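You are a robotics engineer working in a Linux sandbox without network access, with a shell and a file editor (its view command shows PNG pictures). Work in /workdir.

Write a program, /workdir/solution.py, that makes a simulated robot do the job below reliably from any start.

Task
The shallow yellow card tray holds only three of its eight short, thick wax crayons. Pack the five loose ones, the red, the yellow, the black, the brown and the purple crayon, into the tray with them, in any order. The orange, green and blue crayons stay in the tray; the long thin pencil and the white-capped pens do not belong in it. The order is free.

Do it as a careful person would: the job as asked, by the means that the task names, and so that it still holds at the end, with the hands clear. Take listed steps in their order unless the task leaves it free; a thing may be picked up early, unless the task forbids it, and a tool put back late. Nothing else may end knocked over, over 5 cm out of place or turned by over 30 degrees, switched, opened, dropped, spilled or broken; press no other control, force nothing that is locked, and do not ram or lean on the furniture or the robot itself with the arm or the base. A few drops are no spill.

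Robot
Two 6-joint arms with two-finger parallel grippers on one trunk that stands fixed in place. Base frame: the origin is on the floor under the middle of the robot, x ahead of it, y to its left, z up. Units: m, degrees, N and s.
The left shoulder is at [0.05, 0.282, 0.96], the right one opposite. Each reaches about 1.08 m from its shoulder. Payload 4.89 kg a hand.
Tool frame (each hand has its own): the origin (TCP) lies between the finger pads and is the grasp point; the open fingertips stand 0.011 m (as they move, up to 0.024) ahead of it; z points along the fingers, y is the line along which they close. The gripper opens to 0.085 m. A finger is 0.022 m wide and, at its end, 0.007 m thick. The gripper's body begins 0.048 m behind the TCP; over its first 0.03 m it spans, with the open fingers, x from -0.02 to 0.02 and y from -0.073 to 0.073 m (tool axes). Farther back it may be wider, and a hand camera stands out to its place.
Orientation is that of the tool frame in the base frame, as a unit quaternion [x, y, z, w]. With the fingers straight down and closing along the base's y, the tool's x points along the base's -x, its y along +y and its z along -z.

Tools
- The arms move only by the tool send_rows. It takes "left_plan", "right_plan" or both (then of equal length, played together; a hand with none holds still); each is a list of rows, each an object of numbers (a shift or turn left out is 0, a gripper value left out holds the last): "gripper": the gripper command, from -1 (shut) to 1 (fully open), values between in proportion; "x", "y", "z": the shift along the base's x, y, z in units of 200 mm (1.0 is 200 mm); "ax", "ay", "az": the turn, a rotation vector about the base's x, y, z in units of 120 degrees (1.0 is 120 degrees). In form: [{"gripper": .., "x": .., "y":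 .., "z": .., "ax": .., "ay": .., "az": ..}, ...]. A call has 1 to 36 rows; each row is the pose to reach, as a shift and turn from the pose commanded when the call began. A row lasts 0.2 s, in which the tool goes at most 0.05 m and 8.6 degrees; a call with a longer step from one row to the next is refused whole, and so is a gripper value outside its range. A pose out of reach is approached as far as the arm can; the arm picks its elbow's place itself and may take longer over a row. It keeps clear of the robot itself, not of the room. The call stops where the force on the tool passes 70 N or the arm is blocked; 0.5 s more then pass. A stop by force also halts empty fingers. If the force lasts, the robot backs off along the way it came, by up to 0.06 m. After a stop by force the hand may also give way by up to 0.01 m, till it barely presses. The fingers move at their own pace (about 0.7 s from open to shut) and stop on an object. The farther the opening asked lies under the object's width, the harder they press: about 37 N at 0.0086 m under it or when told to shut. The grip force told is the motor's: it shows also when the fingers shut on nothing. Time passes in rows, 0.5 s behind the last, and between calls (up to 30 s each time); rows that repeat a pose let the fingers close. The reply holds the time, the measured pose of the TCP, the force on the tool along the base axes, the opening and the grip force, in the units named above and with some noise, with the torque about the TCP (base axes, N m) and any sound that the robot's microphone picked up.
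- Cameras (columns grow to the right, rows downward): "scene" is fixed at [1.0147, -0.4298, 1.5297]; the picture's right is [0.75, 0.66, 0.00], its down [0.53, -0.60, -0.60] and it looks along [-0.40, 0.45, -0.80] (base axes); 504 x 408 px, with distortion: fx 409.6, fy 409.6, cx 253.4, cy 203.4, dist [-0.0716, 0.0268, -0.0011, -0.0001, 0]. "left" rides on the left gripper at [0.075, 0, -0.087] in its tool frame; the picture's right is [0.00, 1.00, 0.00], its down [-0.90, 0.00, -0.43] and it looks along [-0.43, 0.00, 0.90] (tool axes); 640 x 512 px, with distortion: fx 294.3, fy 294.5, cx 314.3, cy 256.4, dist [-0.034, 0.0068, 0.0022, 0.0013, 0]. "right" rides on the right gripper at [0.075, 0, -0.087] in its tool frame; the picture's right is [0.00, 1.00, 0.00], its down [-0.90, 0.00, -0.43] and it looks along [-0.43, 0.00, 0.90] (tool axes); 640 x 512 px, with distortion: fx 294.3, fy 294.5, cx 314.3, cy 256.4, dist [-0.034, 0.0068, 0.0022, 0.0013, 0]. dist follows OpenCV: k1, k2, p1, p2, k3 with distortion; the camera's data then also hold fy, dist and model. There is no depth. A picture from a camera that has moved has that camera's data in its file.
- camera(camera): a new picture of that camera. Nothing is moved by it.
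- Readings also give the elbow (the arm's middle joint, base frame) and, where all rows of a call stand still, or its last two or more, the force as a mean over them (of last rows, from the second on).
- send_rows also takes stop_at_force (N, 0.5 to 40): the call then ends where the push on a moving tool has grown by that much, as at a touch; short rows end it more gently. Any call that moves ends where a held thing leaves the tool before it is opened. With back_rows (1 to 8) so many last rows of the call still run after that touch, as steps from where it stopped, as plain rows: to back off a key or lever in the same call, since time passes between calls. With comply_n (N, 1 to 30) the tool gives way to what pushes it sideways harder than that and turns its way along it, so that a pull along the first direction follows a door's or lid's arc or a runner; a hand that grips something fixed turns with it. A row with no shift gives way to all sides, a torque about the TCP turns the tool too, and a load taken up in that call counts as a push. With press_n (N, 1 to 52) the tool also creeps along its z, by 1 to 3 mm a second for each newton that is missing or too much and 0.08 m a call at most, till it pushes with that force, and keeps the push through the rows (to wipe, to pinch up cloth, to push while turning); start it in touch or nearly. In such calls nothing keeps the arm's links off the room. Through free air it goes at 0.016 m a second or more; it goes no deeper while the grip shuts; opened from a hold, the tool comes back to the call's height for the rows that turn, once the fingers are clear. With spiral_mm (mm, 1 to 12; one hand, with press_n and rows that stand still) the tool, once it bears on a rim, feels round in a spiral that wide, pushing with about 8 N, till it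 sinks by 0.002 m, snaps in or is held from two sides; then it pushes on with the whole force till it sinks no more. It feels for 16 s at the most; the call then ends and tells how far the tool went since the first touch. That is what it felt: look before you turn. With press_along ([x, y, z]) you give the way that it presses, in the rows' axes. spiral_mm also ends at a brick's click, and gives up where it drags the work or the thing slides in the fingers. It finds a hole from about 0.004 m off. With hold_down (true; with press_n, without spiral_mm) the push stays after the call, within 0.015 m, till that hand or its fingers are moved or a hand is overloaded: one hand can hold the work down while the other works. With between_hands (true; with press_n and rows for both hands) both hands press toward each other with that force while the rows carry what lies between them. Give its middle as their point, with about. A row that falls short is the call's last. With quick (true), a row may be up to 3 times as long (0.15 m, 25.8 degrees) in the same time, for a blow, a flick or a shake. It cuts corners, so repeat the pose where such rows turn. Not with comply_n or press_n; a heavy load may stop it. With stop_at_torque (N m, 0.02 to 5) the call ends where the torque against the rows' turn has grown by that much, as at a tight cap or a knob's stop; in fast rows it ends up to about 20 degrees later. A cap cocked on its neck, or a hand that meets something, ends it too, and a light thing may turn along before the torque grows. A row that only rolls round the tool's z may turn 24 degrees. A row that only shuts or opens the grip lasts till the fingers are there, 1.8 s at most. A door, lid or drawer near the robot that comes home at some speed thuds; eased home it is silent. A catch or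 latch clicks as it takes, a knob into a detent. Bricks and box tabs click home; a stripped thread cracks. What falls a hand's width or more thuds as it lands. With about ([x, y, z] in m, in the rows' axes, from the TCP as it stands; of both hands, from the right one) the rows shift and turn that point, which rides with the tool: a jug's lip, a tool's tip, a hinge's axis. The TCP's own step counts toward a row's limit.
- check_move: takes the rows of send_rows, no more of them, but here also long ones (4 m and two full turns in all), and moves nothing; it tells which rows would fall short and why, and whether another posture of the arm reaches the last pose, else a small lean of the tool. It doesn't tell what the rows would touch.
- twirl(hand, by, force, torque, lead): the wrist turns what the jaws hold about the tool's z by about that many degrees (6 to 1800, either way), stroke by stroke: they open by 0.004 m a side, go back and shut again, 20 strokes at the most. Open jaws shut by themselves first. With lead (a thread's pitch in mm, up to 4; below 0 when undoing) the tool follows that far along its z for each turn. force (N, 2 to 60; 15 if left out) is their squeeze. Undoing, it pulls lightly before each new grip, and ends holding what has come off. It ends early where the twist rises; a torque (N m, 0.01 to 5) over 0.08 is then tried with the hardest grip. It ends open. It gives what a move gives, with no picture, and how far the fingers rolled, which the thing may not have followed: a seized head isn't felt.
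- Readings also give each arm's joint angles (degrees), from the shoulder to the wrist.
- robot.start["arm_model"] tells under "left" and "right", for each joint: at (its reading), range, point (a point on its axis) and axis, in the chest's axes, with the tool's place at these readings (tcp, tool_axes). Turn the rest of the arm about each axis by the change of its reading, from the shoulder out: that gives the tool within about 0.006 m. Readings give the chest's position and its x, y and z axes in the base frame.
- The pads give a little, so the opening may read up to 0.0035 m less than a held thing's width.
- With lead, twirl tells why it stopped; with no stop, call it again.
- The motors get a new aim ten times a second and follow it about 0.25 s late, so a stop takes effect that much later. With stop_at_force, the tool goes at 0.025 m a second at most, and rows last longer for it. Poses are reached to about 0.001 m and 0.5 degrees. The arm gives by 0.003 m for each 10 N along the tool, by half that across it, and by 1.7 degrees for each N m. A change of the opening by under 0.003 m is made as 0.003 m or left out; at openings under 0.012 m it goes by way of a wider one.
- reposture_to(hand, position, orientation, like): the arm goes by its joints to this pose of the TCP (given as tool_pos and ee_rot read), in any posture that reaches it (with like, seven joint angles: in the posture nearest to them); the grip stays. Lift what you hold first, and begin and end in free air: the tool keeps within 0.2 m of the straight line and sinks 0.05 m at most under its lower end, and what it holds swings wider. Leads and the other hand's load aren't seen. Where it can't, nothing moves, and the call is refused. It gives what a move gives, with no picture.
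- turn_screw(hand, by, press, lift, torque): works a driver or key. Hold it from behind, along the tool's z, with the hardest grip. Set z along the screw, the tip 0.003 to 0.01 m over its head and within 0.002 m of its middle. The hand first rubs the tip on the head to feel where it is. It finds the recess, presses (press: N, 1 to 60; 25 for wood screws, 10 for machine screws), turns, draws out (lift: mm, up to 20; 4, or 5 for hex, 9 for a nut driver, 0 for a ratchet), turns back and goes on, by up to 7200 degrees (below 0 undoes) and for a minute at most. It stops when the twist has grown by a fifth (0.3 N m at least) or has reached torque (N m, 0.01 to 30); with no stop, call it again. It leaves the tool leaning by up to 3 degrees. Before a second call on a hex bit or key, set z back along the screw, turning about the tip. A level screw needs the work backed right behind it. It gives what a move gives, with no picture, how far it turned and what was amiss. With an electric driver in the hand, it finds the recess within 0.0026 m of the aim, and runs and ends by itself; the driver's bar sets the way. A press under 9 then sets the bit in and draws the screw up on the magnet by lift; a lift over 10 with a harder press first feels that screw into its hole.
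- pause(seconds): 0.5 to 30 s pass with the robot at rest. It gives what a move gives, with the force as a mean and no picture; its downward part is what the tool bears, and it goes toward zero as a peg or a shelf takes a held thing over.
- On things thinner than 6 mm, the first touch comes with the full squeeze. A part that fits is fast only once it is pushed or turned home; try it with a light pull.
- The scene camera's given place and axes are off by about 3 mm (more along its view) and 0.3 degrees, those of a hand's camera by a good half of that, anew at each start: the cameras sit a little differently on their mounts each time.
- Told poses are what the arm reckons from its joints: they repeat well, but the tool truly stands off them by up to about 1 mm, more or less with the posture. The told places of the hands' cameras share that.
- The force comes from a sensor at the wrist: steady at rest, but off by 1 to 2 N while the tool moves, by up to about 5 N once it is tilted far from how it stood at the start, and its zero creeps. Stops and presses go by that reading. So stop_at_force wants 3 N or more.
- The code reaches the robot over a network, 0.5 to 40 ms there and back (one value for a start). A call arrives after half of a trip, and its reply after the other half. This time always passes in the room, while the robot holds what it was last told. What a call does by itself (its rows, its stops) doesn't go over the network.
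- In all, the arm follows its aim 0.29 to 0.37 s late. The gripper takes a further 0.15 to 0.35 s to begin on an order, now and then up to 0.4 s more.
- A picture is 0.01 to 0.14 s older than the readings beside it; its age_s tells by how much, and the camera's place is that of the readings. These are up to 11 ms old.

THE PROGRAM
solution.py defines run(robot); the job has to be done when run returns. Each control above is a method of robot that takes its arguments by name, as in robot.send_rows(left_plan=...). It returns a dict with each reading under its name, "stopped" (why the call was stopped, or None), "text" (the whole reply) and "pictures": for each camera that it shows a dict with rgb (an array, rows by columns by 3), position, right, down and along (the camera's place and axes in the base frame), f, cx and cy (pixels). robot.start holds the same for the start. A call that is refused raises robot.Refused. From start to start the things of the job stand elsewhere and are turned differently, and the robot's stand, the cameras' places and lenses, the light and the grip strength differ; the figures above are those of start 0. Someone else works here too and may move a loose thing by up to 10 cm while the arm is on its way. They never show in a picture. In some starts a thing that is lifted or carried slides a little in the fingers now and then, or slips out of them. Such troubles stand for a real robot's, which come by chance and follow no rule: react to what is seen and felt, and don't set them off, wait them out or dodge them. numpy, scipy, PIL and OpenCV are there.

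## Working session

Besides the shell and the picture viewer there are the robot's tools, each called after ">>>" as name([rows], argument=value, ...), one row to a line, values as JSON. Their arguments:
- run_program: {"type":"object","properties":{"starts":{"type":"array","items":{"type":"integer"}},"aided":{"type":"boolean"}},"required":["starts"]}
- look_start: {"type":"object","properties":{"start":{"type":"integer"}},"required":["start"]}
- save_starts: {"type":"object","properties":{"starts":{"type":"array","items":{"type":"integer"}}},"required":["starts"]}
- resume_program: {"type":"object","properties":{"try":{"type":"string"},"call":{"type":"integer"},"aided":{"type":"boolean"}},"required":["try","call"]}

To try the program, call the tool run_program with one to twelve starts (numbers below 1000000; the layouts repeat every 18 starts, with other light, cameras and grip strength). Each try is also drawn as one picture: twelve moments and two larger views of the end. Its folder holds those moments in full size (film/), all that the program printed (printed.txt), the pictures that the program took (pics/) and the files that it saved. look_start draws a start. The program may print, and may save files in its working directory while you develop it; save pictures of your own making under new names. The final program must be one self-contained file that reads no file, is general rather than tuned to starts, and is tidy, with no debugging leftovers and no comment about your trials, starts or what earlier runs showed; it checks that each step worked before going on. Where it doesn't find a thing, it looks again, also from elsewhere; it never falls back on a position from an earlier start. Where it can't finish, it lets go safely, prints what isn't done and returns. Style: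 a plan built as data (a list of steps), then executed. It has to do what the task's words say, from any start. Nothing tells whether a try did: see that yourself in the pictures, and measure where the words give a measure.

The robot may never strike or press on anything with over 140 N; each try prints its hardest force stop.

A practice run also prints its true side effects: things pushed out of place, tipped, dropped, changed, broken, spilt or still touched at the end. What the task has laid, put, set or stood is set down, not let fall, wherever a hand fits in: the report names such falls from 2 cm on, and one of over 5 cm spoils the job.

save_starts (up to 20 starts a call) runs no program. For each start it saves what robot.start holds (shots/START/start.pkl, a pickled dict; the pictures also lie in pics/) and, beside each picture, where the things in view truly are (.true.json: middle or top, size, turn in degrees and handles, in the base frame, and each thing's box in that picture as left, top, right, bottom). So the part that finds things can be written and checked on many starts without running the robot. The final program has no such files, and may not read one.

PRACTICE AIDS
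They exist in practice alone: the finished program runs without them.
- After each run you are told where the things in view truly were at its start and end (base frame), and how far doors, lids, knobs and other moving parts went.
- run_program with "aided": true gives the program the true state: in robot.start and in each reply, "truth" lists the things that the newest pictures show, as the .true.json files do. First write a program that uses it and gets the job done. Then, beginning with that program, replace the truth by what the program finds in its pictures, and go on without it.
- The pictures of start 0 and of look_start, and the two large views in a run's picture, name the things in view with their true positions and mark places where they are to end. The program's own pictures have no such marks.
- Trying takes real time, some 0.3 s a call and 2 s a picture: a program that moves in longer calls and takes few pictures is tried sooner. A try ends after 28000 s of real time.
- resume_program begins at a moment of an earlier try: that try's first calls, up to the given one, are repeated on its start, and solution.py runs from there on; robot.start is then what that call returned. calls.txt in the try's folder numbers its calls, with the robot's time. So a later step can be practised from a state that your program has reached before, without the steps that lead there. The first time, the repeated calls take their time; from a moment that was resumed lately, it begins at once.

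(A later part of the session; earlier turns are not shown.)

```bash
cd /workdir; cat dev/hook.py; cat dev/faults.py; cat dev/summ.py; ls runs
```

```text
# ---- development trace
import functools as _ft, time as _time
_f = open('trace.txt', 'w'); _S = {'pic': 0, 'call': 0}
def _log(*a): _f.write(' '.join(map(str, a)) + '\n'); _f.flush()
def _r(x, k=1000, n=1): return np.round(np.asarray(x, float) * k, n).tolist()
_move = Arm.move
def _tmove(s, tcp=None, angles=None, width=None, step=30 * MM, feel=False):
    want = s.goal[0] if tcp is None else tcp
    try: return _move(s, tcp, angles, width, step, feel)
    finally:
        r = s.reading; h = s.side; _S['call'] += 1; p, a = s.pose()
        extra = [k + ':' + str(v) for k, v in r.items() if 'sound' in k or 'hear' in k]
        _log('     ', _S['call'], h[0], r['t'], _r(p), _r(a, 1, 0), 'err', _r(p - want), 'F', r[h + '_wrist_force'], 'w', r[h + '_width'], r[h + '_grip_force'], 'elb', r[h + '_joint angles'][3], 'feel' * feel, (r['stopped'] or '')[:90], *extra)
Arm.move = _tmove
def _wrap(cls, name, show):
    f = getattr(cls, name)
    @_ft.wraps(f)
    def g(s, *a, **k):
        if show is None: _log(name.upper(), *[x for x in a if isinstance(x, (str, bool))])
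        try: out = f(s, *a, **k)
        except Trouble as t:
            _log('  TROUBLE', name, t); raise
        if show: _log('  ', name, show(s, a, out))
        return out
    setattr(cls, name, g)
for _n in ('locate_tray', 'survey', 'make_room', 'pick', 'lay', 'put_aside', 'check_packed', 'check_all', 'recover', 'withdraw', 'push_clear'): _wrap(Job, _n, None)
def _cnt(s, a, o): _S['call'] += 1; _S['pic'] += 1; return (_S['call'], s.side)
_wrap(Arm, 'look', _cnt)
_wrap(Arm, 'feel_down', lambda s, a, o: _r(o))
_seats = seats_in
def seats_in(tray, crayons):
    o = _seats(tray, crayons)
    _log('   take_stock', (_r(tray.centre), _r(tray.yaw, 1), round(tray.cover, 2), [(c, _r(u), _r(k, 1)) for c, (u, k) in sorted(o.items(), key=lambda x: x[1])], 'v', [_r(tray.local(crayons[c].centre)[1]) for c in o], 'q', round(float(min([crayons[c].quality for c in o] + [9])), 2), 'tip', round(float(min([abs(crayons[c].tip) for c in o] + [9])), 2)))
    return o
_wrap(Job, 'note', lambda s, a, o: [(c, _r(x.centre[:2], 1000, 0), round(x.yaw), round(float(x.quality), 2), round(float(x.tip), 2), _r(x.gap)) for c, x in a[0].items() if c not in s.row or x.quality < 0.3])
_wrap(Job, 'measure_hold', lambda s, a, o: (_r(s.in_hand[0]), 'shift', _r(s.arm.camera_shift)))
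_wrap(Job, 'nudge', lambda s, a, o: _r(a))
_wrap(Job, 'grip_place', lambda s, a, o: (a[0].colour, _r(o))) if 0 else None
_wrap(Job, 'order', lambda s, a, o: o)
_fit = fit_crayon
def fit_crayon(view, middle, along, reach=7):
    c = _fit(view, middle, along, reach)
    if reach != 7: _log('   held gap', _r(c.gap), 'contrast', _r(c.contrast, 1, 2), 'tip', round(float(c.tip), 2), c.colour, 'moved', _r((c.bands.mean(0) - middle) @ along))
    return c


# ---- fault injection (development only)
FAULTS = __FAULTS__
_F = {'todo': None, 'armed': None, 'done': set()}
_init = Job.__init__
def _finit(s, robot):
    _init(s, robot)
    seed = int(abs(sum(robot.start['left_tool_pos']) + 3 * sum(robot.start['right_tool_pos'])) * 1e4)
    _F['rng'] = np.random.default_rng(seed); _F['todo'] = [FAULTS[k % len(FAULTS)] for k in _F['rng'].permutation(max(5, len(FAULTS)))]
Job.__init__ = _finit
def _shot(s, name):
    cv2.imwrite(f"fault_{len(_F['done'])}_{name}.jpg", np.asarray(s.robot.camera(camera='scene')['pictures']['scene']['rgb'])[..., ::-1]) if 0 else None
def _jump(rng, lo=0.03):
    return heading(rng.uniform(0, 360)) * rng.uniform(lo, 0.1)
_pick, _aim, _lay = Job.pick, Job.aim, Job.lay
def _fpick(s, colour, aside=False):
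    rng = _F['rng']
    if not aside and colour not in _F['done']:
        _F['done'].add(colour); _F['armed'] = _F['todo'].pop(0) if _F['todo'] else None
        _log('FAULT', colour, _F['armed'])
        if _F['armed'] == 'moved':
            c = s.seen[colour]; j = _jump(rng); d = heading(c.yaw + rng.uniform(-40, 40)) * BAND_GAP / 2
            s.seen[colour] = replace(c, bands=c.bands.mean(0) + j + np.array([-d, d])); _log('  fault', _r(j))
    return _pick(s, colour, aside)
_fpick.__name__ = 'pick'; Job.pick = _fpick
def _faim(s, colour, aside):
    c, angles = _aim(s, colour, aside); rng = _F['rng']; k = _F['armed']
    if k in ('late', 'slide', 'tilt'):
        _F['armed'] = None; _F['undo'] = 0
        if k == 'late': j = heading(c.yaw + 90) * rng.choice([-1, 1]) * rng.uniform(.012, .035); c = replace(c, bands=c.bands + j); _log('  fault', _r(j))
        if k == 'slide': j = rng.choice([-1, 1]) * rng.uniform(.005, .02); c = replace(c, bands=c.bands + j * c.along); _log('  fault', _r(j))
        if k == 'tilt': j = rng.uniform(2, 12); angles = angles + [0, 0, j if abs(angles[0]) < 90 else -j]; _log('  fault', j)
    return c, angles
Job.aim = _faim
def _lose(s, colour):
    s.arm.move(); s.arm.move(width=GRIP)
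    raise Trouble('injected slip')
def _flay(s, colour):
    rng = _F['rng']; k = _F['armed']; _F['armed'] = None; arm = s.arm
    if k == 'tray':
        j = _jump(rng); y = rng.uniform(-25, 25); s.tray = Tray(s.tray.centre + j, s.tray.yaw + y, 1); _log('  fault', _r(j), y)
    if k == 'fall':
        _log('  fault'); arm.move(width=RELEASE + 4 * MM); _lose(s, colour)
    if k == 'roll':
        angles = s.lay_angles; tcp = s.tray.floor_at(s.lane()[0]) + UP * (RADIUS + CARRY) - orient(angles).apply(s.in_hand[0])
        arm.move(np.array([*arm.goal[0][:2], tcp[2]]), [angles[0], *arm.goal[1][1:]])
        start = arm.goal[0]; n = np.linalg.norm(tcp - start); step = unit(tcp - start) * CARRY_STEP; rows = int(n / CARRY_STEP); at = rng.integers(0, max(1, rows - 1)); rows = min(rows, at + 3)
        plan = [dict(zip('xyz', ((i + 1) * step / .2).tolist())) for i in range(rows)]; plan[at]['gripper'] = -0.5
        arm.reading = arm.robot.send_rows(**{arm.side + '_plan': plan}); arm.goal = (start + rows * step, arm.goal[1]); _log('  fault from', _r(start), 'row', at, 'of', n / CARRY_STEP, 'step', _r(step)); _lose(s, colour)
    if k in ('over', 'rim', 'row', 'askew', 'wall', 'side'):
        u0 = s.lane()[0]; dy = 0; sign = rng.choice([-1, 1])
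        u, v = {'over': (rng.uniform(-.07, .07), rng.uniform(-.06, .06)), 'rim': (rng.uniform(u0 - .02, .05), sign * rng.uniform(.008, .04)), 'row': (rng.uniform(-.055, u0 - .025), rng.uniform(-.003, .003)),
                'askew': (.03, 0), 'wall': (sign * .078, rng.uniform(-.015, .015)), 'side': (0, 0)}[k]
        if k == 'askew': dy = sign * rng.uniform(20, 70)
        point, yaw = s.tray.floor_at(u) + v * heading(s.tray.yaw + 90), s.tray.yaw + 90 + dy
        if k == 'side':
            o = [c for n, c in s.seen.items() if n not in s.row and n != colour]
            if not o: return _lay(s, colour)
            o = min(o, key=lambda c: level_distance(c.centre, arm.goal[0])); point, yaw = s.on_table(o.centre) + UP * TRAY_FLOOR + sign * .0125 * heading(o.yaw + 90) + rng.uniform(-.01, .01) * o.along, o.yaw
        cost, angles = arm.posture(point, yaw, range(-30, 31, 3), s.lay_angles[2:]); _log('  fault', _r([u, v]), dy, cost)
        if cost < OUT_OF_REACH and point[0] > .735:
            s.carry(point, angles)
            if k in ('wall', 'side'): arm.shift(-UP * 12 * MM * (1 if k == 'wall' else 1.6), step=5 * MM)
            arm.move(width=RELEASE + 2 * MM); _lose(s, colour)
    return _lay(s, colour)
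_flay.__name__ = 'lay'; Job.lay = _flay
import sys,glob,re,ast,numpy as np
for d in sorted(sum((glob.glob(f'/workdir/runs/{a}*') for a in sys.argv[1:]),[])):
    T=open(d+'/trace.txt').read().splitlines()
    st=[l for l in T if l.startswith('   take_stock')]
    if not st: print(d,'no stock'); continue
    P=[ast.literal_eval(l[len('   take_stock '):]) for l in st]; a,b=P[0],P[-1]
    held=[l for l in T if 'held gap' in l]
    g=[float(l.split()[2]) for l in held]; mv=[float(l.split()[-1]) for l in held]; c=[ast.literal_eval(re.search(r'contrast (\[.*?\])',l)[1]) for l in held]
    fd=[float(l.split()[1]) for l in T if l.startswith('   feel_down')]
    ang=np.array([ast.literal_eval(re.search(r'\] (\[.*?\]) err',l)[1]) for l in T if ' err ' in l]); elb=min(float(re.search(r'elb (\S+)',l)[1]) for l in T if ' err ' in l)
    print(d.split('/')[-1],'looks',sum('   look' in l for l in T),'row',len(b[3]),'last u',b[3][-1][1],'slant',max(x[2] for x in b[3]),'|v|',max(np.abs(p[5]).max() for p in P if p[5]),'tray moved',np.round(np.subtract(b[0],a[0])[:2]).tolist(),round((b[1]-a[1]+90)%180-90,1),'gap',g,'mv',mv,'c',np.min(c,0).tolist(),'touch',min(fd),max(fd),'lean',np.abs(ang).max(0)[1:].tolist(),'elb',elb)
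    for i,l in enumerate(T):
        if 'TROUBLE' in l or 'sound' in l or ('stopped' in l and 'changed by as much' not in l): print('     ',i+1,l.strip()[:260])
002_start0
003_start17
003_start5
003_start6
003_start7
004_start14
004_start3
004_start6
004_start7
004_start8
004_start9
005_start1
005_start10
005_start11
005_start12
005_start13
005_start15
005_start16
005_start2
005_start24
005_start27
005_start35
005_start4
006_start100
006_start101
006_start102
007_start1003
007_start123456
007_start2004
007_start234567
007_start3005
007_start345678
007_start40006
007_start50007
007_start60008
007_start700009
007_start800010
007_start900011
009_start1003
009_start3005
009_start345678
009_start800010
010_start0
010_start1
010_start2
010_start3
010_start4
010_start5
```

```bash
cd /workdir; sed -n 330,560p dev/sol.py
```

```text
def sharpness(change):
    """From 0 to 1, how clear an edge this change of tone makes; a mere shadow counts for less."""
    size = np.linalg.norm(change - 0.6 * change.mean(-1, keepdims=True), axis=-1)
    return size / (size + 0.25)


def fit_bands(view, middle, along, reach):
    """Place both bands of a level crayon that lies within `reach` millimetres of this pose; tell their contrast."""
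    near = np.abs(ACROSS) <= 4
    for reach in (reach, 3):
        surface, flat, side = unroll(view, middle, along)
        rings = np.array([ridges(view.sample(view.tone, surface[near][::2] + t * MM * side).min(-1), 6)
                          for t in ACROSS[near]])
        tone = cv2.blur(view.sample(view.tone, flat), (41, 1))
        edge = sharpness(shifted(tone, 0, 2) - shifted(tone, 0, -2))
        flanks = np.sqrt(shifted(edge, 0, 10) * shifted(edge, 0, -10))[near][:, np.searchsorted(ALONG, 0.75 * ALONG)]
        score = cv2.GaussianBlur(np.maximum(rings, 0).mean(1) * (flanks + 0.35), (0, 0), 1.2)
        first, second = ALONG[:, None], ALONG[None]
        stretch = (second - first - 54.5) / 8
        merit = score.max(0)[:, None] + score.max(0) - 0.1 * stretch ** 2
        merit[(np.abs(first + second) > 2 * reach) | (np.abs(stretch) > 1)] = -1
        bands, contrast = [], []
        for column in np.unravel_index(merit.argmax(), merit.shape):
            row = score[1:-1, column].argmax() + 1
            s, t = summit(score[row], ALONG, column), summit(score[:, column], ACROSS[near], row)
            ray = middle + (s * along + t * side) * MM - view.eye
            bands.append(view.eye + ray * (middle[2] - view.eye[2]) / ray[2])
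            contrast.append(np.percentile(rings[row, :, column], 70))
        middle, along = (bands[0] + bands[1]) / 2, unit(bands[1] - bands[0])
    return np.array(bands), np.array(contrast)


def name_colour(tone):
    """The nearest crayon colour, however much glare pales it, and how far off it is."""
    r, g, b = tone
    hue, known = np.array([r - g, (r + g) / 2 - b]), np.array(list(COLOURS.values()))
    hues, lightness = known[:, :2], known[:, 2]
    depth = np.clip(hues @ hue / (hues * hues).sum(1), 0.3, 1.45)
    off = np.linalg.norm(hue - depth[:, None] * hues, axis=1)
    off += 0.13 * np.abs(np.log(depth)) * [colour != "black" for colour in COLOURS]
    off += 0.35 * np.maximum(0, np.abs((r + g) / 2 - lightness) - 0.4)
    return list(COLOURS)[off.argmin()], off.min()


def outline_edges(view, middle, along, side):
    """How sharp a crayon's outline is: along six stretches of its flanks, and at each end as a cone and as a butt."""
    run = np.linspace(-1, 1, 7)

    def edge(s, t, normal):
        points = middle + (s[:, None] * along + t[:, None] * side) * MM
        inside, outside = view.sample(view.tone, points + np.array([[[-1.3]], [[1.3]]]) * MM * normal).mean(1)
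        return sharpness(inside - outside)

    flanks = [edge(s + 9 * run, way * 5 + 0 * run, side) for s in (-20, 0, 20) for way in (-1, 1)]
    cones, butts = [], []
    for end in (-1, 1):
        ray = middle + end * 37 * MM * along - view.eye
        overhang = max(0, end * ray @ along) / np.linalg.norm(np.cross(ray, along))
        cones.append(np.mean([edge(end * (44 + 3 * run), way * (2.5 - 0.8 * run), side) for way in (-1, 1)]))
        butts.append(edge(end * (37 + overhang * np.sqrt(25 - 4 * run ** 2)), 2 * run, along))
    return np.array(flanks), np.array(cones), np.array(butts)


def fit_crayon(view, middle, along, reach=7):
    """Fit a crayon near this pose, and judge its colour, its tip and how much it looks like a crayon."""
    bands, contrast = fit_bands(view, middle, along, reach)
    along, gap = unit(bands[1] - bands[0]), np.linalg.norm(bands[1] - bands[0])
    middle = view.eye + (bands.mean(0) - view.eye) * BAND_GAP / gap
    surface, _, side = unroll(view, middle, along)
    wrapper = surface[np.ix_(np.abs(ACROSS) <= 3.5, np.abs(ALONG) < 34)]
    tones = view.sample(view.tone, wrapper).reshape(-1, 3)
    whiteness = tones.min(1)
    # Bands, lettering and glare are left out of the wrapper's colour.
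    body = tones[whiteness <= max(4.7, np.percentile(whiteness, 15))]
    hues = body - body.mean(1, keepdims=True)
    mottle = np.percentile(np.linalg.norm(hues - np.median(hues, 0), axis=1), 70)
    colour, off_colour = name_colour(np.median(body, 0))
    # On a pale wrapper the bands cannot stand out much.
    contrast /= np.clip(0.7 * (WHITE - np.median(whiteness)), 0.2, 1.1)
    flanks, cones, butts = outline_edges(view, middle, along, side)
    ends = cones + butts[::-1]
    tip = ends.argmax()
    signs = [np.clip(contrast.min(), 0, 1), flanks.mean(), flanks.min() + 0.05, cones[tip] + 0.05,
             butts[1 - tip] + 0.1, view.sample(view.free, wrapper).mean() > 0.8]
    flaws = np.array([mottle / 0.45, off_colour / 0.5, (gap - BAND_GAP - 1.5 * MM) / (8 * MM)])
    quality = np.prod(np.power(signs, [0.65, 0.3, 0.1, 0.55, 0.3, 1])) * np.exp(-flaws @ flaws)
    return Crayon(colour, bands, contrast, ends[1] - ends[0], quality)


def find_crayons(view, height):
    """The crayons in a picture by colour, taken to lie level with their axes at this height."""
    found = {}
    for crayon in sorted((fit_crayon(view, *place) for place in rod_places(view, height)), key=lambda c: -c.quality):
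        shares_band = any(np.linalg.norm(other.bands - crayon.bands[:, None], axis=-1).min() < RADIUS
                          for other in found.values())
        lies_on = any(np.linalg.norm(other.axis - crayon.bands[:, None], axis=-1).min(1).max() < 4 * MM
                      for other in found.values())
        if crayon.quality > LIKELY and not shares_band and not lies_on:
            found.setdefault(crayon.colour, crayon)
    return found


def seats_in(tray, crayons):
    """(u, slant) by colour of the crayons that lie crosswise on the tray's floor."""
    inside = [crayon for crayon in crayons.values() if tray.beyond(crayon.bands, TRAY_INNER).max() < 0]
    seats = {}
    for crayon in sorted(inside, key=lambda crayon: crayon.gap):
        tips = (1, -1) if abs(crayon.tip) < 0.25 else (1,)
        centres = [tray.local(crayon.bands.mean(0) + tip * BAND_SHIFT * crayon.pointing) for tip in tips]
        u, v = min(centres, key=lambda centre: abs(centre[1]))
        slant = abs(wrap(crayon.yaw - tray.yaw - 90, 180))
        on_rim = abs(v) + HALF_LENGTH * np.cos(np.radians(slant)) > TRAY_INNER[1] + 2.5 * MM
        raised = crayon.gap > np.median([other.gap for other in inside]) + 1.3 * MM
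        on_others = raised and any(abs(u - other) < 8 * MM for other, _ in seats.values())
        if slant < 20 and not on_rim and not on_others:
            seats[crayon.colour] = (u, slant)
    return seats


# ---------------------------------------------------------------- moving

class Arm:
    """One arm with its gripper and camera. Poses are a TCP and (yaw, roll, pitch)."""

    def __init__(self, robot, side):
        self.robot, self.side, self.reading = robot, side, robot.start
        self.goal = self.pose()
        self.camera_shift = 0.0   # of the camera on its mount, along the tool's y
        self.home = np.array([0.55, 0.4 if side == "left" else -0.4, self.goal[0][2]])
        model = robot.start["arm_model"][side]
        joints = np.array(model["point"]) + robot.start["chest position"]
        hinge, wrist_axis = np.array(model["axis"][1]), np.array(model["axis"][5])
        wrist_step = (joints[6] - joints[5]) @ wrist_axis
        wrist = joints[5] + wrist_step * wrist_axis
        self.shoulder, self.side_step, self.wrist_step = joints[0], (wrist - joints[0]) @ hinge, abs(wrist_step)
        self.links = [np.linalg.norm(np.cross(joints[b] - joints[a], hinge)) for a, b in ((1, 3), (3, 4))]
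        self.tool_length = np.linalg.norm(np.add(model["tcp"], robot.start["chest position"]) - wrist)

    def pose(self):
        turn = Rotation.from_quat(self.reading[self.side + "_ee_rot"]) * FINGERS_DOWN.inv()
        return np.array(self.reading[self.side + "_tool_pos"]), turn.as_euler("ZXY", degrees=True) * [1, 1, -1]

    @property
    def width(self):
        return self.reading[self.side + "_width"]

    @property
    def holding(self):
        return 7.5 * MM < self.width < 12.5 * MM

    @property
    def tip_height(self):
        tcp, angles = self.pose()
        return tcp[2] - finger_depth(angles, self.width)

    def bend(self, tcp, ahead):
        """The elbow's bend with the fingers pointing along `ahead`; zero where the arm is too short."""
        wrist = tcp - self.tool_length * ahead - self.shoulder
        swing = np.arctan2(wrist[..., 1], wrist[..., 0])
        swing = swing - np.arcsin(np.clip(self.side_step / np.hypot(wrist[..., 0], wrist[..., 1]), -1, 1))
        hinge = np.stack([-np.sin(swing), np.cos(swing), 0 * swing], -1)
        outward = np.cross(ahead, hinge)
        outward /= np.linalg.norm(outward, axis=-1, keepdims=True)
        span = ((wrist - self.wrist_step * outward - self.side_step * hinge) ** 2).sum(-1)
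        a, b = self.links
        return np.degrees(np.arccos(np.clip((span - a * a - b * b) / (2 * a * b), -1, 1)))

    def posture(self, point, yaw, rolls, pitches):
        """(cost, angles) of the most upright way to work at a point with the tool along this yaw or against it."""
        angles = np.array([(wrap(yaw + flip), r, p) for flip in (0, 180) for r in rolls for p in pitches], float)
        ahead = orient(angles).apply([0, 0, 1])
        bend = np.minimum(*(self.bend(point + UP * rise - 24 * MM * ahead, ahead) for rise in (0, HOVER)))
        turn, roll, pitch = np.abs(angles).T
        cost = 1.5 * roll + 0.5 * pitch + 0.7 * np.maximum(0, 30 - bend) + np.interp(turn, [0, 90, 135], [0, 1, 6])
        cost += OUT_OF_REACH * ((bend < 17) | (turn > 135))
        return cost.min(), angles[cost.argmin()]

    def viewpoint(self, tcp):
        """(steps, TCP, angles) for a look from here; where the arm is too short it draws back and leans, by steps."""
        eye = tcp + FINGERS_DOWN.apply(CAMERA)
        back = unit((self.shoulder - eye) * [1, 1, 0]) * 3 * MM
        for steps in range(100):
            angles = (0, 0, min(2 * steps, 20))
            tcp = eye + steps * back - orient(angles).apply(CAMERA)
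            if self.bend(tcp, orient(angles).apply([0, 0, 1])) >= 25:
                break
        return steps, tcp, angles

    def move(self, tcp=None, angles=None, width=None, step=30 * MM, feel=False):
        """Go straight to a pose. With `feel` a touch ends the move; tell whether it did."""
        start, start_angles = self.goal
        tcp = start if tcp is None else tcp
        angles = start_angles if angles is None else np.asarray(angles, float)
        count = int(np.ceil(max(1, np.linalg.norm(tcp - start) / step, np.abs(angles - start_angles).sum() / 7)))
        if count > 36:
            halfway = (start + tcp) / 2, (start_angles + angles) / 2
            return self.move(*halfway, width, step, feel) or self.move(tcp, angles, width, step, feel)
        rows = []
        for share in np.arange(1, count + 1) / count:
            turn = orient(start_angles + share * (angles - start_angles)) * orient(start_angles).inv()
            values = np.r_[share * (tcp - start) / 0.2, turn.as_rotvec(degrees=True) / 120]
            rows.append(dict(zip(("x", "y", "z", "ax", "ay", "az"), values.tolist())))
        if width is not None:
            rows[0]["gripper"] = float(2 * width / OPEN - 1)
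        guard = {"stop_at_force": TOUCH_FORCE} if feel else {}
        self.reading = self.robot.send_rows(**{self.side + "_plan": rows}, **guard)
        stopped = self.reading["stopped"]
        on_goal = np.linalg.norm(self.pose()[0] - tcp) < 2.5 * MM and np.abs(self.pose()[1] - angles).max() < 2
        self.goal = (tcp, angles) if on_goal and not stopped else self.pose()
        if stopped and not feel:
            raise Trouble(f"the {self.side} arm {stopped}")
        return bool(stopped)

    def shift(self, offset, **how):
        return self.move(self.goal[0] + offset, **how)

    def set_width(self, width):
        for _ in range(3):
            self.move(width=width)
            if abs(self.width - width) < 2 * MM or (width == GRIP and self.reading[self.side + "_grip_force"] > 10):
                return

    def feel_down(self, height):
        """Lower the fingertips till something is touched, lift off again, and tell how far over `height` that was."""
        for above, step in ((25 * MM, 12 * MM), (6 * MM, 2.5 * MM), (-12 * MM, MM)):
            way = self.tip_height - height - above
            if way > MM and self.shift(-UP * way, step=step, feel=True):
                touch = self.tip_height - height
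                self.shift(UP * 0.8 * MM)
                return touch
        raise Trouble(f"the {self.side} hand felt nothing under it")
```

```bash
cd /workdir; sed -n 560,775p dev/sol.py
```

```text
        raise Trouble(f"the {self.side} hand felt nothing under it")

    def let_go(self):
        self.set_width(RELEASE)
        self.shift(-orient(self.goal[1]).apply([0, 0, 22 * MM]), step=6 * MM)

    def look(self):
        view = View(self.robot.camera(camera=self.side)["pictures"][self.side])
        tcp, angles = self.pose()
        view.eye += orient(angles).apply([0, self.camera_shift, 0])
        view.hide_gripper(tcp, orient(angles), self.width)
        return view


# ---------------------------------------------------------------- the job

class Job:
    """What is known of the table, and the steps that work on it."""

    def __init__(self, robot):
        self.robot = robot
        self.arms = [Arm(robot, "left"), Arm(robot, "right")]
        self.arm = self.arms[0]   # the one at work
        self.tray = None
        self.table_felt = False
        self.seen = {}            # colour: the crayon as last seen
        self.row = {}             # colour: (u, slant) of those that lie crosswise on the tray's floor
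        self.berths = []          # (point, yaw) of bare places on the table, where crayons have lain
        self.obstacles = []       # points where the fingers came down on something unseen
        self.lay_angles = None    # of the hand that holds a crayon, when it comes to lay it
        self.in_hand = None       # that crayon's centre and pointing direction in the tool's frame
        self.tries = Counter()
        self.surveyed = self.checked = False

    @property
    def table(self):
        return self.tray.centre[2]

    def on_table(self, point):
        return np.array([point[0], point[1], self.table])

    # -- getting about

    def rise(self, arm):
        missing = self.table + HOVER - arm.tip_height if self.tray else 0
        if missing > 5 * MM:
            arm.shift(UP * missing, step=15 * MM)

    def park(self, arm):
        if level_distance(arm.goal[0], arm.home) > 20 * MM:
            self.rise(arm)
            arm.move(arm.home, (0, 0, 0), OPEN, step=40 * MM)

    def travel(self, arm, tcp, angles, width):
        """Bring an empty hand to a pose over the table, with the other one out of the way."""
        self.park(self.arms[arm is self.arms[0]])
        self.arm = arm
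        self.rise(arm)
        arm.move(tcp, angles, width, step=40 * MM)

    def look_from(self, tcp, preferred=None):
        """A picture with a hand at this place, or as near to it as the arms reach."""
        preferred = preferred or min(self.arms, key=lambda arm: level_distance(arm.shoulder, tcp))
        arm = min(self.arms, key=lambda arm: arm.viewpoint(tcp)[0] + 12 * (arm is not preferred))
        self.travel(arm, *arm.viewpoint(tcp)[1:], OPEN)
        return arm.look()

    # -- finding things

    def tray_sightings(self):
        yield find_tray(View(self.robot.camera(camera="scene")["pictures"]["scene"]))
        for x, y in ((0.75, 0.0), (0.75, 0.3), (0.75, -0.3), (0.9, 0.15), (0.9, -0.15), (0.55, 0.0)):
            yield find_tray(self.look_from(np.array([x, y, self.arm.home[2]])))

    def close_in(self, tray):
        """Look at a sighted tray from high up till all of it shows, and only then from near: (tray, view)."""
        table = self.table if self.table_felt else None
        for _ in range(3):
            if tray is None:
                break
            tray = find_tray(self.look_from(np.array([*tray.centre[:2], self.arm.home[2]])), table)
            if tray and tray.cover > 0.8:
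                view = self.look_from(tray.centre + UP * TRAY_VIEW)
                return find_tray(view, table), view
        return None, None

    def locate_tray(self):
        """Find the tray and its filled end; its size in the pictures gives the table's height."""
        for sighting in self.tray_sightings():
            tray, view = self.close_in(sighting)
            crayons = find_crayons(view, tray.centre[2] + TRAY_FLOOR + RADIUS) if tray else {}
            places = [tray.local(crayons[colour].centre)[0] for colour in STAYING if colour in crayons]
            if places:
                tray.yaw += 180 * (np.mean(places) > 0)
                self.tray = tray
                self.note(crayons)
                self.row.update(seats_in(tray, crayons))
                return
        raise Trouble("the tray is nowhere to be seen")

    def note(self, crayons):
        """Remember where crayons lie; only a clear sighting tells that one has gone elsewhere."""
        for colour, crayon in crayons.items():
            before = self.seen.get(colour)
            if (before is None or crayon.quality > min(CERTAIN, before.quality)
                    or level_distance(before.centre, crayon.centre) < 5 * MM):
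                self.seen[colour] = crayon

    def search(self, colours, near):
        """Look over the table from one place after another, nearest first, till these crayons are found."""
        offsets = [(0, -0.17), (0, 0.17), (-0.1, 0), (0.1, 0), (0, -0.36), (0, 0.36), (0.14, -0.2), (0.14, 0.2),
                   (-0.14, -0.25), (-0.14, 0.25)]
        points = [self.tray.centre + [x, y, 0] for x, y in offsets]
        if near is not None:
            points = [self.on_table(near)] + sorted(points, key=lambda point: level_distance(point, near))
        for point in points:
            if all(colour in self.seen for colour in colours):
                break
            self.note(find_crayons(self.look_from(point + UP * TABLE_VIEW), self.table + RADIUS))

    def survey(self):
        if not all(colour in self.row for colour in STAYING):
            self.inspect(*STAYING)
        self.search(self.to_do(), None)
        self.berths = [(self.on_table(c.centre), c.yaw) for c in self.seen.values() if not self.awkward(c.colour)]
        self.surveyed = True

    def at_tray(self, crayon):
        return self.tray.beyond(crayon.axis, TRAY_OUTER).min() < 0

    def inspect(self, *expected):
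        """Look into the tray, from more places till each crayon that should lie in the row has shown there.

        One that shows only out of place leaves the row. Tell which did not show at all; those keep their places.
        """
        doubted, showed = set(self.row) | set(expected), set()
        for offset in ((0, 0, 0), (0.04, 0, 0.02), (0, 0.04, 0.02), (0, -0.04, 0.02)):
            view = self.look_from(self.tray.centre + UP * TRAY_VIEW + offset, self.arm)
            tray = find_tray(view, self.table)
            if tray is None or tray.cover < 0.6:
                self.locate_tray()
                continue
            tray = tray.turned_like(self.tray)
            if not tray.matches(self.tray, 7 * MM, 3):
                self.tray = tray
            crayons = find_crayons(view, self.table + TRAY_FLOOR + RADIUS)
            seats = seats_in(tray, crayons)
            self.note(crayons)
            self.row.update(seats)
            showed |= set(crayons)
            doubted -= set(seats)
            if not doubted:
                break
        for colour in doubted & showed:
            self.row.pop(colour, None)
        return doubted - showed

    # -- making room

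    def widest_gap(self):
        """The widest bare stretch of the tray's floor: its two ends in u and the number of crayons beyond each."""
        spans = sorted((u, RADIUS + 14 * MM * np.tan(np.radians(slant))) for u, slant in self.row.values())
        starts = [-TRAY_INNER[0]] + [u + half for u, half in spans]
        ends = [u - half for u, half in spans] + [TRAY_INNER[0]]
        index = int(np.argmax(np.subtract(ends, starts)))
        return starts[index], ends[index], index, len(spans) - index

    def lane(self):
        """The u at which the next crayon is laid, and whether the fingers can reach the floor there."""
        start, end, _, _ = self.widest_gap()
        return min(start + FINGER_ROOM, (start + end) / 2), end - start > 2 * FINGER_ROOM - 3 * MM

    def make_room(self):
        """Close up the crayons on either side of the widest gap."""
        for way in (-1, 1, -1):
            start, end, before, after = self.widest_gap()
            face, count = (start, before) if way < 0 else (end, after)
            closed = way * (TRAY_INNER[0] - count * ROW_PITCH + MM)
            if count and way * (closed - face) > 5 * MM and end - start > 2 * PAD_HALF + 3 * MM:
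                entry = face - way * min(PAD_HALF + 5 * MM, (end - start) / 2)
                self.nudge(entry, closed - way * (PAD_HALF + 0.5 * MM))
                self.inspect()

    def nudge(self, entry, stop):
        self.rake(self.tray.floor_at(entry), self.tray.floor_at(stop), RELEASE)

    def rake(self, first, last, width):
        """Set the fingers down at one point and draw them to another, the pads' side edges ahead."""
        leans, way = range(-24, 25, 2), unit(last - first)

        def choice(arm):
            farther = max(first, last, key=lambda point: level_distance(point, arm.shoulder))
            cost, angles = arm.posture(farther, np.degrees(np.arctan2(way[1], way[0])), leans, leans)
            return cost + 8 * (arm is not self.arm), arm, angles

        cost, arm, angles = min(map(choice, self.arms), key=lambda option: option[0])
        if cost >= OUT_OF_REACH:
            return
        self.travel(arm, tcp_over(first + UP * CARRY, angles, width), angles, width)
        if arm.feel_down(first[2]) < 3 * MM:
            arm.shift(UP * 0.7 * MM)
            arm.shift(last - first, step=2 * MM, feel=True)
            arm.shift(-way * 3 * MM)
        self.rise(arm)

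    # -- moving a crayon

    def clearance(self, points, but):
        """The least distance from these points to the tray's walls, to an obstacle and to any crayon but one."""
        walls = np.abs(self.tray.beyond(points, (TRAY_OUTER + TRAY_INNER) / 2)).min() - 2 * MM
        others = {colour: np.linalg.norm((crayon.axis - points[:, None])[..., :2], axis=-1).min() - RADIUS
                  for colour, crayon in self.seen.items() if colour != but}
        # Better to stand on the row than on the rim.
        others = [max(room, 0) if colour in self.row else room for colour, room in others.items()]
        felt = [np.linalg.norm((points - point)[:, :2], axis=-1).min() - 2 * MM for point in self.obstacles]
        return min([walls] + others + felt)
```

```bash
cd /workdir; grep -v ' err ' runs/010_start2/trace.txt | cut -c1-330; cat runs/010_start2/printed.txt
```

```text
LOCATE_TRAY
   look (3, 'right')
   look (6, 'left')
   look (8, 'left')
   note [('blue', [873.0, 80.0], 155, 0.72, 1.16, 53.8), ('green', [879.0, 90.0], 155, 0.66, -1.14, 53.7), ('black', [802.0, -78.0], 0, 0.6, -1.15, 53.1), ('yellow', [802.0, 178.0], 0, 0.58, -1.24, 53.0), ('orange', [883.0, 101.0], 155, 0.51, 0.79, 53.8)]
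   take_stock ([858.9, 48.4, 758.7], 245.1, 1.0, [('orange', -57.6, 0.1), ('green', -45.9, 0.2), ('blue', -34.2, 0.2)], 'v', [0.3, -0.3, -0.2], 'q', 0.51, 'tip', 0.79)
SURVEY
   look (11, 'right')
   note [('purple', [799.0, -217.0], 0, 0.65, -1.3, 53.2), ('black', [799.0, -79.0], 0, 0.53, -0.99, 53.2), ('brown', [799.0, -148.0], 0, 0.34, -0.54, 53.2)]
   look (14, 'left')
   note [('yellow', [802.0, 180.0], 0, 0.64, -1.27, 53.8), ('red', [802.0, 250.0], 0, 0.56, -1.0, 53.8)]
   order ['yellow', 'red', 'black', 'brown', 'purple']
MAKE_ROOM
FAULT yellow tilt
PICK yellow False
   look (16, 'left')
   note [('red', [802.0, 251.0], 0, 0.53, -0.84, 53.9), ('yellow', [802.0, 181.0], 0, 0.49, -0.7, 54.0)]
  fault 7.1566102077799405
   feel_down 1.7
LAY yellow
   look (26, 'left')
   held gap 48.7 contrast [1.47, 0.95] tip -0.35 yellow moved 0.6
  TROUBLE measure_hold the yellow crayon has slid in the fingers
  TROUBLE lay the yellow crayon has slid in the fingers
RECOVER yellow
PUT_ASIDE yellow
   look (31, 'left')
   note [('red', [801.0, 250.0], 0, 0.52, -0.82, 53.3)]
   feel_down -0.2
   look (40, 'left')
   note [('black', [802.0, -79.0], 0, 0.57, -1.0, 53.7), ('red', [802.0, 250.0], 0, 0.5, -0.85, 53.5), ('yellow', [801.0, 181.0], 0, 0.49, -1.03, 53.5)]
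   look (42, 'left')
   take_stock ([858.1, 48.2, 760.4], 245.1, 1.0, [('orange', -56.9, 0.1), ('green', -45.3, 0.0), ('blue', -33.7, 0.2)], 'v', [-0.4, 0.3, -0.3], 'q', 0.5, 'tip', 0.78)
   note [('black', [801.0, -77.0], 0, 0.58, -1.18, 52.6), ('yellow', [801.0, 177.0], 0, 0.57, -1.21, 52.5)]
   look (44, 'left')
   note [('black', [802.0, -78.0], 0, 0.57, -0.93, 53.8), ('red', [802.0, 250.0], 0, 0.5, -0.88, 53.6), ('yellow', [801.0, 181.0], 0, 0.49, -1.15, 53.7)]
   order ['yellow', 'red', 'black', 'brown', 'purple']
MAKE_ROOM
PICK yellow False
   look (46, 'left')
   note [('red', [801.0, 250.0], 0, 0.52, -0.94, 53.3), ('yellow', [801.0, 181.0], 0, 0.46, -0.68, 53.4)]
   feel_down -0.2
LAY yellow
   look (58, 'left')
   held gap 53.0 contrast [1.43, 1.09] tip -0.73 yellow moved -0.7
   measure_hold ([-0.3, 0.0, 20.1], 'shift', -1.3)
   feel_down 0.6
CHECK_PACKED yellow
   look (68, 'left')
   take_stock ([858.5, 47.1, 760.2], 245.1, 1.0, [('orange', -57.4, 0.1), ('green', -45.7, 0.2), ('blue', -34.0, 0.2), ('yellow', -9.9, 0.3)], 'v', [0.3, -0.3, -0.3, -0.1], 'q', 0.36, 'tip', 0.7)
   note [('black', [801.0, -78.0], 0, 0.59, -1.15, 52.9), ('yellow', [863.0, 56.0], 155, 0.36, 0.7, 53.6)]
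MAKE_ROOM
   feel_down 0.4
   nudge [11.2, -6.5]
   look (79, 'left')
   take_stock ([858.6, 47.3, 760.2], 245.1, 1.0, [('orange', -57.6, 0.1), ('green', -45.8, 0.1), ('blue', -34.1, 0.3), ('yellow', -22.6, 0.4)], 'v', [-0.1, -0.2, -0.2, 0.4], 'q', 0.41, 'tip', 0.8)
   note [('black', [801.0, -78.0], 0, 0.59, -1.19, 52.9)]
FAULT red roll
PICK red False
   look (81, 'left')
   note [('red', [801.0, 250.0], 0, 0.55, -0.71, 53.4), ('orange', [885.0, 99.0], 156, 0.21, 0.12, 54.3)]
   feel_down 0.0
  fault from [801.9, 249.8, 817.3] row 3 of 7.05666707773692 step [8.1, -28.9, 0.0]
RECOVER red
   look (98, 'left')
   take_stock ([858.7, 46.8, 760.2], 245.2, 1.0, [('orange', -57.7, 0.1), ('green', -45.9, 0.3), ('blue', -34.2, 0.3), ('yellow', -22.8, 0.3)], 'v', [-0.1, 0.4, -0.2, 0.0], 'q', 0.4, 'tip', 0.81)
   note [('black', [802.0, -79.0], 0, 0.59, -1.22, 53.0), ('red', [826.0, 141.0], 161, 0.41, 0.61, 53.0)]
   look (100, 'left')
   note [('black', [801.0, -80.0], 0, 0.57, -0.96, 53.8), ('red', [826.0, 143.0], 161, 0.47, 0.8, 53.9), ('brown', [801.0, -150.0], 0, 0.4, -0.74, 53.8)]
   order ['red', 'black', 'brown', 'purple']
MAKE_ROOM
PICK red False
   look (102, 'left')
   note [('red', [826.0, 142.0], 159, 0.51, 0.67, 53.6)]
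   feel_down 0.3
LAY red
   look (113, 'left')
   held gap 53.0 contrast [1.16, 1.03] tip -0.84 red moved -0.7
   measure_hold ([-1.2, -0.0, 19.8], 'shift', -1.3)
   feel_down 0.2
CHECK_PACKED red
   look (123, 'left')
   take_stock ([858.6, 47.1, 760.5], 245.2, 1.0, [('orange', -57.5, 0.0), ('green', -45.8, 0.2), ('blue', -34.1, 0.2), ('yellow', -22.6, 0.3), ('red', 1.3, 0.3)], 'v', [-0.1, 0.4, -0.2, 0.2, -0.2], 'q', 0.44, 'tip', 0.81)
   note [('black', [802.0, -78.0], 0, 0.59, -1.18, 52.9), ('red', [858.0, 46.0], 155, 0.55, 0.97, 53.6)]
MAKE_ROOM
   feel_down 0.1
   nudge [22.4, 5.0]
   look (134, 'left')
   take_stock ([858.6, 47.1, 760.5], 245.1, 1.0, [('orange', -57.4, 0.1), ('green', -45.6, 0.2), ('blue', -33.9, 0.2), ('yellow', -22.3, 0.1), ('red', -11.9, 0.1)], 'v', [-0.1, -0.1, -0.2, 0.4, -0.2], 'q', 0.48, 'tip', 0.79)
   note [('black', [801.0, -78.0], 0, 0.59, -1.16, 52.8)]
FAULT black side
PICK black False
   look (136, 'left')
   note [('purple', [801.0, -219.0], 0, 0.71, -1.12, 53.5), ('black', [801.0, -81.0], 0, 0.56, -0.77, 53.3), ('brown', [801.0, -150.0], 0, 0.39, -0.49, 53.4), ('blue', [875.0, 80.0], 154, 0.29, 0.39, 54.0)]
   feel_down -0.1
  fault [0.0, 0.0] 0 14.386767287220122
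RECOVER black
   look (156, 'left')
   take_stock ([858.9, 47.6, 760.3], 245.2, 1.0, [('orange', -57.5, 0.1), ('green', -45.7, 0.2), ('blue', -34.0, 0.3), ('yellow', -22.3, 0.2), ('red', -11.9, 0.2)], 'v', [-0.1, -0.1, -0.2, -0.2, 0.4], 'q', 0.47, 'tip', 0.8)
   note []
   look (159, 'right')
   note [('purple', [797.0, -217.0], 0, 0.61, -1.03, 52.8), ('black', [788.0, -135.0], 0, 0.52, -0.75, 52.8), ('brown', [797.0, -148.0], 0, 0.4, -0.56, 52.8)]
   order ['black', 'brown', 'purple']
PICK black True
   look (161, 'right')
   note [('purple', [796.0, -217.0], 0, 0.63, -0.98, 52.2), ('black', [788.0, -136.0], -1, 0.52, -0.68, 52.4), ('brown', [796.0, -149.0], 0, 0.41, -0.53, 52.2), ('red', [857.0, 54.0], 164, 0.29, 0.45, 54.6)]
PUSH_CLEAR
   feel_down -1.2
   look (172, 'right')
   note [('purple', [797.0, -218.0], 0, 0.62, -1.09, 53.0), ('black', [834.0, -136.0], 0, 0.48, -0.72, 53.1), ('brown', [797.0, -149.0], 0, 0.37, -0.42, 53.0)]
   look (174, 'right')
   note [('purple', [798.0, -217.0], 0, 0.65, -1.23, 52.3), ('black', [835.0, -136.0], 0, 0.51, -0.69, 52.3), ('brown', [798.0, -149.0], 0, 0.39, -0.41, 52.3)]
   feel_down -0.7
PUT_ASIDE black
   look (186, 'right')
   note [('purple', [797.0, -215.0], 0, 0.64, -1.13, 52.3), ('brown', [797.0, -147.0], 0, 0.38, -0.57, 52.4)]
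   feel_down 0.5
   look (195, 'right')
   note [('purple', [798.0, -217.0], 0, 0.65, -1.17, 53.0), ('black', [800.0, -79.0], 0, 0.52, -0.85, 53.1), ('brown', [798.0, -148.0], 0, 0.36, -0.51, 53.0)]
   look (197, 'right')
   take_stock ([855.1, 49.6, 759.6], 245.0, 1.0, [('orange', -56.1, 0.0), ('green', -44.5, 0.1), ('blue', -32.9, 0.3), ('yellow', -21.5, 0.1), ('red', -11.1, 0.0)], 'v', [-0.3, -0.4, -0.3, 0.3, -0.5], 'q', 0.42, 'tip', 0.73)
   note [('black', [800.0, -74.0], 0, 0.53, -1.02, 51.9)]
MAKE_ROOM
PICK black False
   look (200, 'left')
   note [('purple', [801.0, -220.0], 0, 0.72, -1.05, 53.7), ('black', [804.0, -80.0], 0, 0.57, -0.72, 53.6), ('brown', [801.0, -150.0], 0, 0.39, -0.48, 53.7)]
   feel_down 0.6
LAY black
   look (212, 'left')
   held gap 53.6 contrast [1.24, 1.11] tip -0.96 black moved -0.3
   measure_hold ([-0.2, -0.0, 20.2], 'shift', -1.2)
   feel_down 0.4
CHECK_PACKED black
   look (222, 'left')
   take_stock ([858.4, 47.3, 760.3], 245.2, 1.0, [('orange', -57.5, 0.1), ('green', -45.7, 0.3), ('blue', -34.0, 0.2), ('yellow', -22.4, 0.1), ('red', -12.0, 0.2), ('black', 11.5, 0.0)], 'v', [-0.1, 0.4, -0.2, -0.1, -0.2, 0.4], 'q', 0.48, 'tip', 0.82)
   note [('black', [854.0, 37.0], 155, 0.61, 0.95, 53.5)]
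PICK brown True
   look (225, 'right')
   note [('purple', [796.0, -217.0], 0, 0.62, -1.04, 52.1), ('brown', [796.0, -149.0], 0, 0.33, -0.29, 52.2)]
   feel_down -0.7
PUT_ASIDE brown
   look (237, 'right')
   note [('purple', [797.0, -217.0], 0, 0.63, -0.92, 52.3)]
   feel_down 0.9
   look (246, 'right')
   note [('purple', [797.0, -218.0], 0, 0.63, -1.04, 53.1), ('brown', [801.0, -148.0], 0, 0.33, -0.32, 53.2)]
   look (248, 'right')
   take_stock ([855.4, 49.6, 759.6], 245.0, 1.0, [('orange', -56.3, 0.0), ('green', -44.6, 0.1), ('blue', -33.1, 0.3), ('yellow', -21.6, 0.0), ('red', -11.2, 0.1), ('black', 11.9, 0.1)], 'v', [0.1, -0.3, -0.4, -0.4, 0.3, -0.4], 'q', 0.43, 'tip', 0.73)
   note []
MAKE_ROOM
   feel_down -0.2
   nudge [32.9, 16.5]
   look (259, 'right')
   take_stock ([855.3, 48.9, 759.6], 245.1, 1.0, [('orange', -56.8, 0.2), ('green', -45.0, 0.2), ('blue', -33.4, 0.2), ('yellow', -21.9, 0.1), ('red', -11.6, 0.0), ('black', -1.7, 0.2)], 'v', [-0.2, -0.3, 0.1, -0.4, 0.4, -0.4], 'q', 0.43, 'tip', 0.73)
   note []
FAULT brown row
PICK brown False
   look (261, 'right')
   note [('purple', [797.0, -218.0], 0, 0.63, -0.92, 52.4), ('brown', [800.0, -148.0], 0, 0.35, -0.44, 52.5)]
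   feel_down 0.0
  fault [-28.9, -0.8] 0 20.165494688700978
RECOVER brown
   look (280, 'right')
   take_stock ([855.3, 48.9, 759.6], 245.1, 1.0, [('orange', -56.5, 0.2), ('green', -45.1, 0.0), ('yellow', -20.3, 0.3), ('red', -11.2, 0.6), ('black', -1.4, 0.6)], 'v', [-0.2, 0.1, -0.3, -0.3, 0.4], 'q', 0.36, 'tip', 0.65)
   note [('brown', [874.0, 73.0], 155, 0.56, 0.77, 54.9)]
   look (282, 'right')
   take_stock ([856.6, 48.8, 759.6], 244.9, 0.85, [('orange', -57.0, 0.3), ('green', -45.5, 0.2), ('yellow', -20.3, 0.0), ('red', -11.6, 0.3), ('black', -1.7, 0.2)], 'v', [-0.0, 0.3, -0.2, -0.4, 0.3], 'q', 0.4, 'tip', 0.78)
   note [('brown', [874.0, 73.0], 155, 0.62, 1.04, 54.8)]
   look (284, 'right')
   take_stock ([855.5, 49.7, 759.6], 245.1, 1.0, [('orange', -56.5, 0.1), ('green', -45.0, 0.1), ('blue', -35.4, 0.5), ('yellow', -19.9, 0.1), ('red', -11.0, 0.4), ('black', -1.4, 0.5)], 'v', [-0.4, -0.1, -0.7, 0.2, -0.6, -0.6], 'q', 0.21, 'tip', 0.52)
   note [('brown', [874.0, 73.0], 155, 0.59, 0.82, 54.6), ('blue', [870.0, 82.0], 155, 0.21, 0.72, 52.9)]
   look (287, 'left')
   note [('brown', [878.0, 71.0], 155, 0.56, 0.95, 55.8), ('yellow', [868.0, 65.0], 155, 0.29, 0.49, 54.3)]
   order ['brown', 'purple']
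PICK brown True
   look (289, 'left')
   note [('brown', [878.0, 69.0], 155, 0.6, 0.96, 56.7), ('yellow', [867.0, 64.0], 155, 0.27, 0.06, 54.1)]
   feel_down 12.0
PUT_ASIDE brown
   look (301, 'left')
   note []
   feel_down 3.7
   look (310, 'left')
   note [('brown', [798.0, 180.0], 0, 0.33, -0.78, 53.8)]
   look (312, 'left')
   take_stock ([858.4, 46.8, 759.6], 245.1, 1.0, [('orange', -57.4, 0.1), ('green', -45.7, 0.1), ('blue', -34.2, 0.4), ('yellow', -20.2, 0.6), ('red', -9.6, 0.6), ('black', 0.8, 0.6)], 'v', [0.3, -0.3, -0.1, -0.2, 0.3, 0.1], 'q', 0.46, 'tip', 0.84)
   note [('brown', [798.0, 177.0], 0, 0.28, -0.63, 52.7)]
MAKE_ROOM
PICK brown False
   look (314, 'left')
   note [('brown', [798.0, 180.0], -1, 0.31, -0.57, 53.7)]
   feel_down 0.7
LAY brown
   look (326, 'left')
   held gap 52.8 contrast [1.23, 1.04] tip -0.67 brown moved -0.6
   measure_hold ([-0.1, -0.0, 19.9], 'shift', -0.8)
   feel_down 0.5
CHECK_PACKED brown
   look (336, 'left')
   take_stock ([858.5, 47.3, 760.3], 245.2, 1.0, [('orange', -57.4, 0.1), ('green', -45.7, 0.0), ('blue', -34.1, 0.3), ('yellow', -20.1, 0.5), ('red', -9.5, 0.6), ('black', 2.0, 0.6), ('brown', 24.1, 0.1)], 'v', [-0.3, -0.8, 0.3, 0.2, -0.1, 0.1, -0.2], 'q', 0.4, 'tip', 0.6)
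   note [('brown', [848.0, 26.0], 155, 0.4, 0.6, 53.5)]
MAKE_ROOM
   feel_down 0.0
   nudge [45.2, 28.0]
   look (347, 'left')
   take_stock ([858.6, 47.2, 760.3], 245.1, 1.0, [('orange', -57.4, 0.0), ('green', -45.7, 0.1), ('blue', -34.1, 0.3), ('yellow', -20.2, 0.5), ('red', -9.5, 0.6), ('black', 2.2, 0.2), ('brown', 12.5, 0.3)], 'v', [-0.3, 0.3, -0.8, 0.1, -0.1, 0.0, -0.2], 'q', 0.38, 'tip', 0.54)
   note []
FAULT purple rim
PICK purple False
   look (350, 'right')
   note [('purple', [796.0, -219.0], 0, 0.61, -0.97, 52.1)]
   feel_down -0.8
  fault [20.8, -14.4] 0 3.94797631133423
RECOVER purple
   look (369, 'right')
   take_stock ([855.3, 48.9, 759.6], 245.1, 1.0, [('orange', -56.7, 0.1), ('green', -45.0, 0.2), ('blue', -33.6, 0.4), ('yellow', -19.7, 0.5), ('red', -9.2, 0.6), ('black', 2.3, 0.3), ('brown', 11.1, 2.2), ('purple', 21.3, 1.6)], 'v', [-4.8, -0.9, -0.4, 0.0, 0.3, -0.1, -0.2, -0.3], 'q', 0.29, 'tip', 0.33)
   note [('purple', [842.0, 32.0], 154, 0.46, 1.04, 50.4), ('brown', [850.0, 39.0], 153, 0.29, 0.33, 52.8)]
   order []
CHECK_ALL
   look (371, 'right')
   take_stock ([855.2, 48.9, 759.6], 245.1, 1.0, [('orange', -56.6, 0.2), ('green', -44.9, 0.1), ('blue', -33.5, 0.4), ('yellow', -19.7, 0.4), ('red', -9.1, 0.6), ('black', 2.3, 0.3), ('brown', 11.1, 2.3), ('purple', 21.3, 1.5)], 'v', [-4.8, -0.9, -0.4, -0.0, 0.3, -0.1, -0.2, -0.4], 'q', 0.3, 'tip', 0.33)
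   note [('brown', [850.0, 39.0], 153, 0.3, 0.33, 52.8)]
   order []
WITHDRAW
lay: the yellow crayon has slid in the fingers
lay: injected slip
lay: injected slip
lay: injected slip
lay: injected slip
All eight crayons lie in the tray.
```

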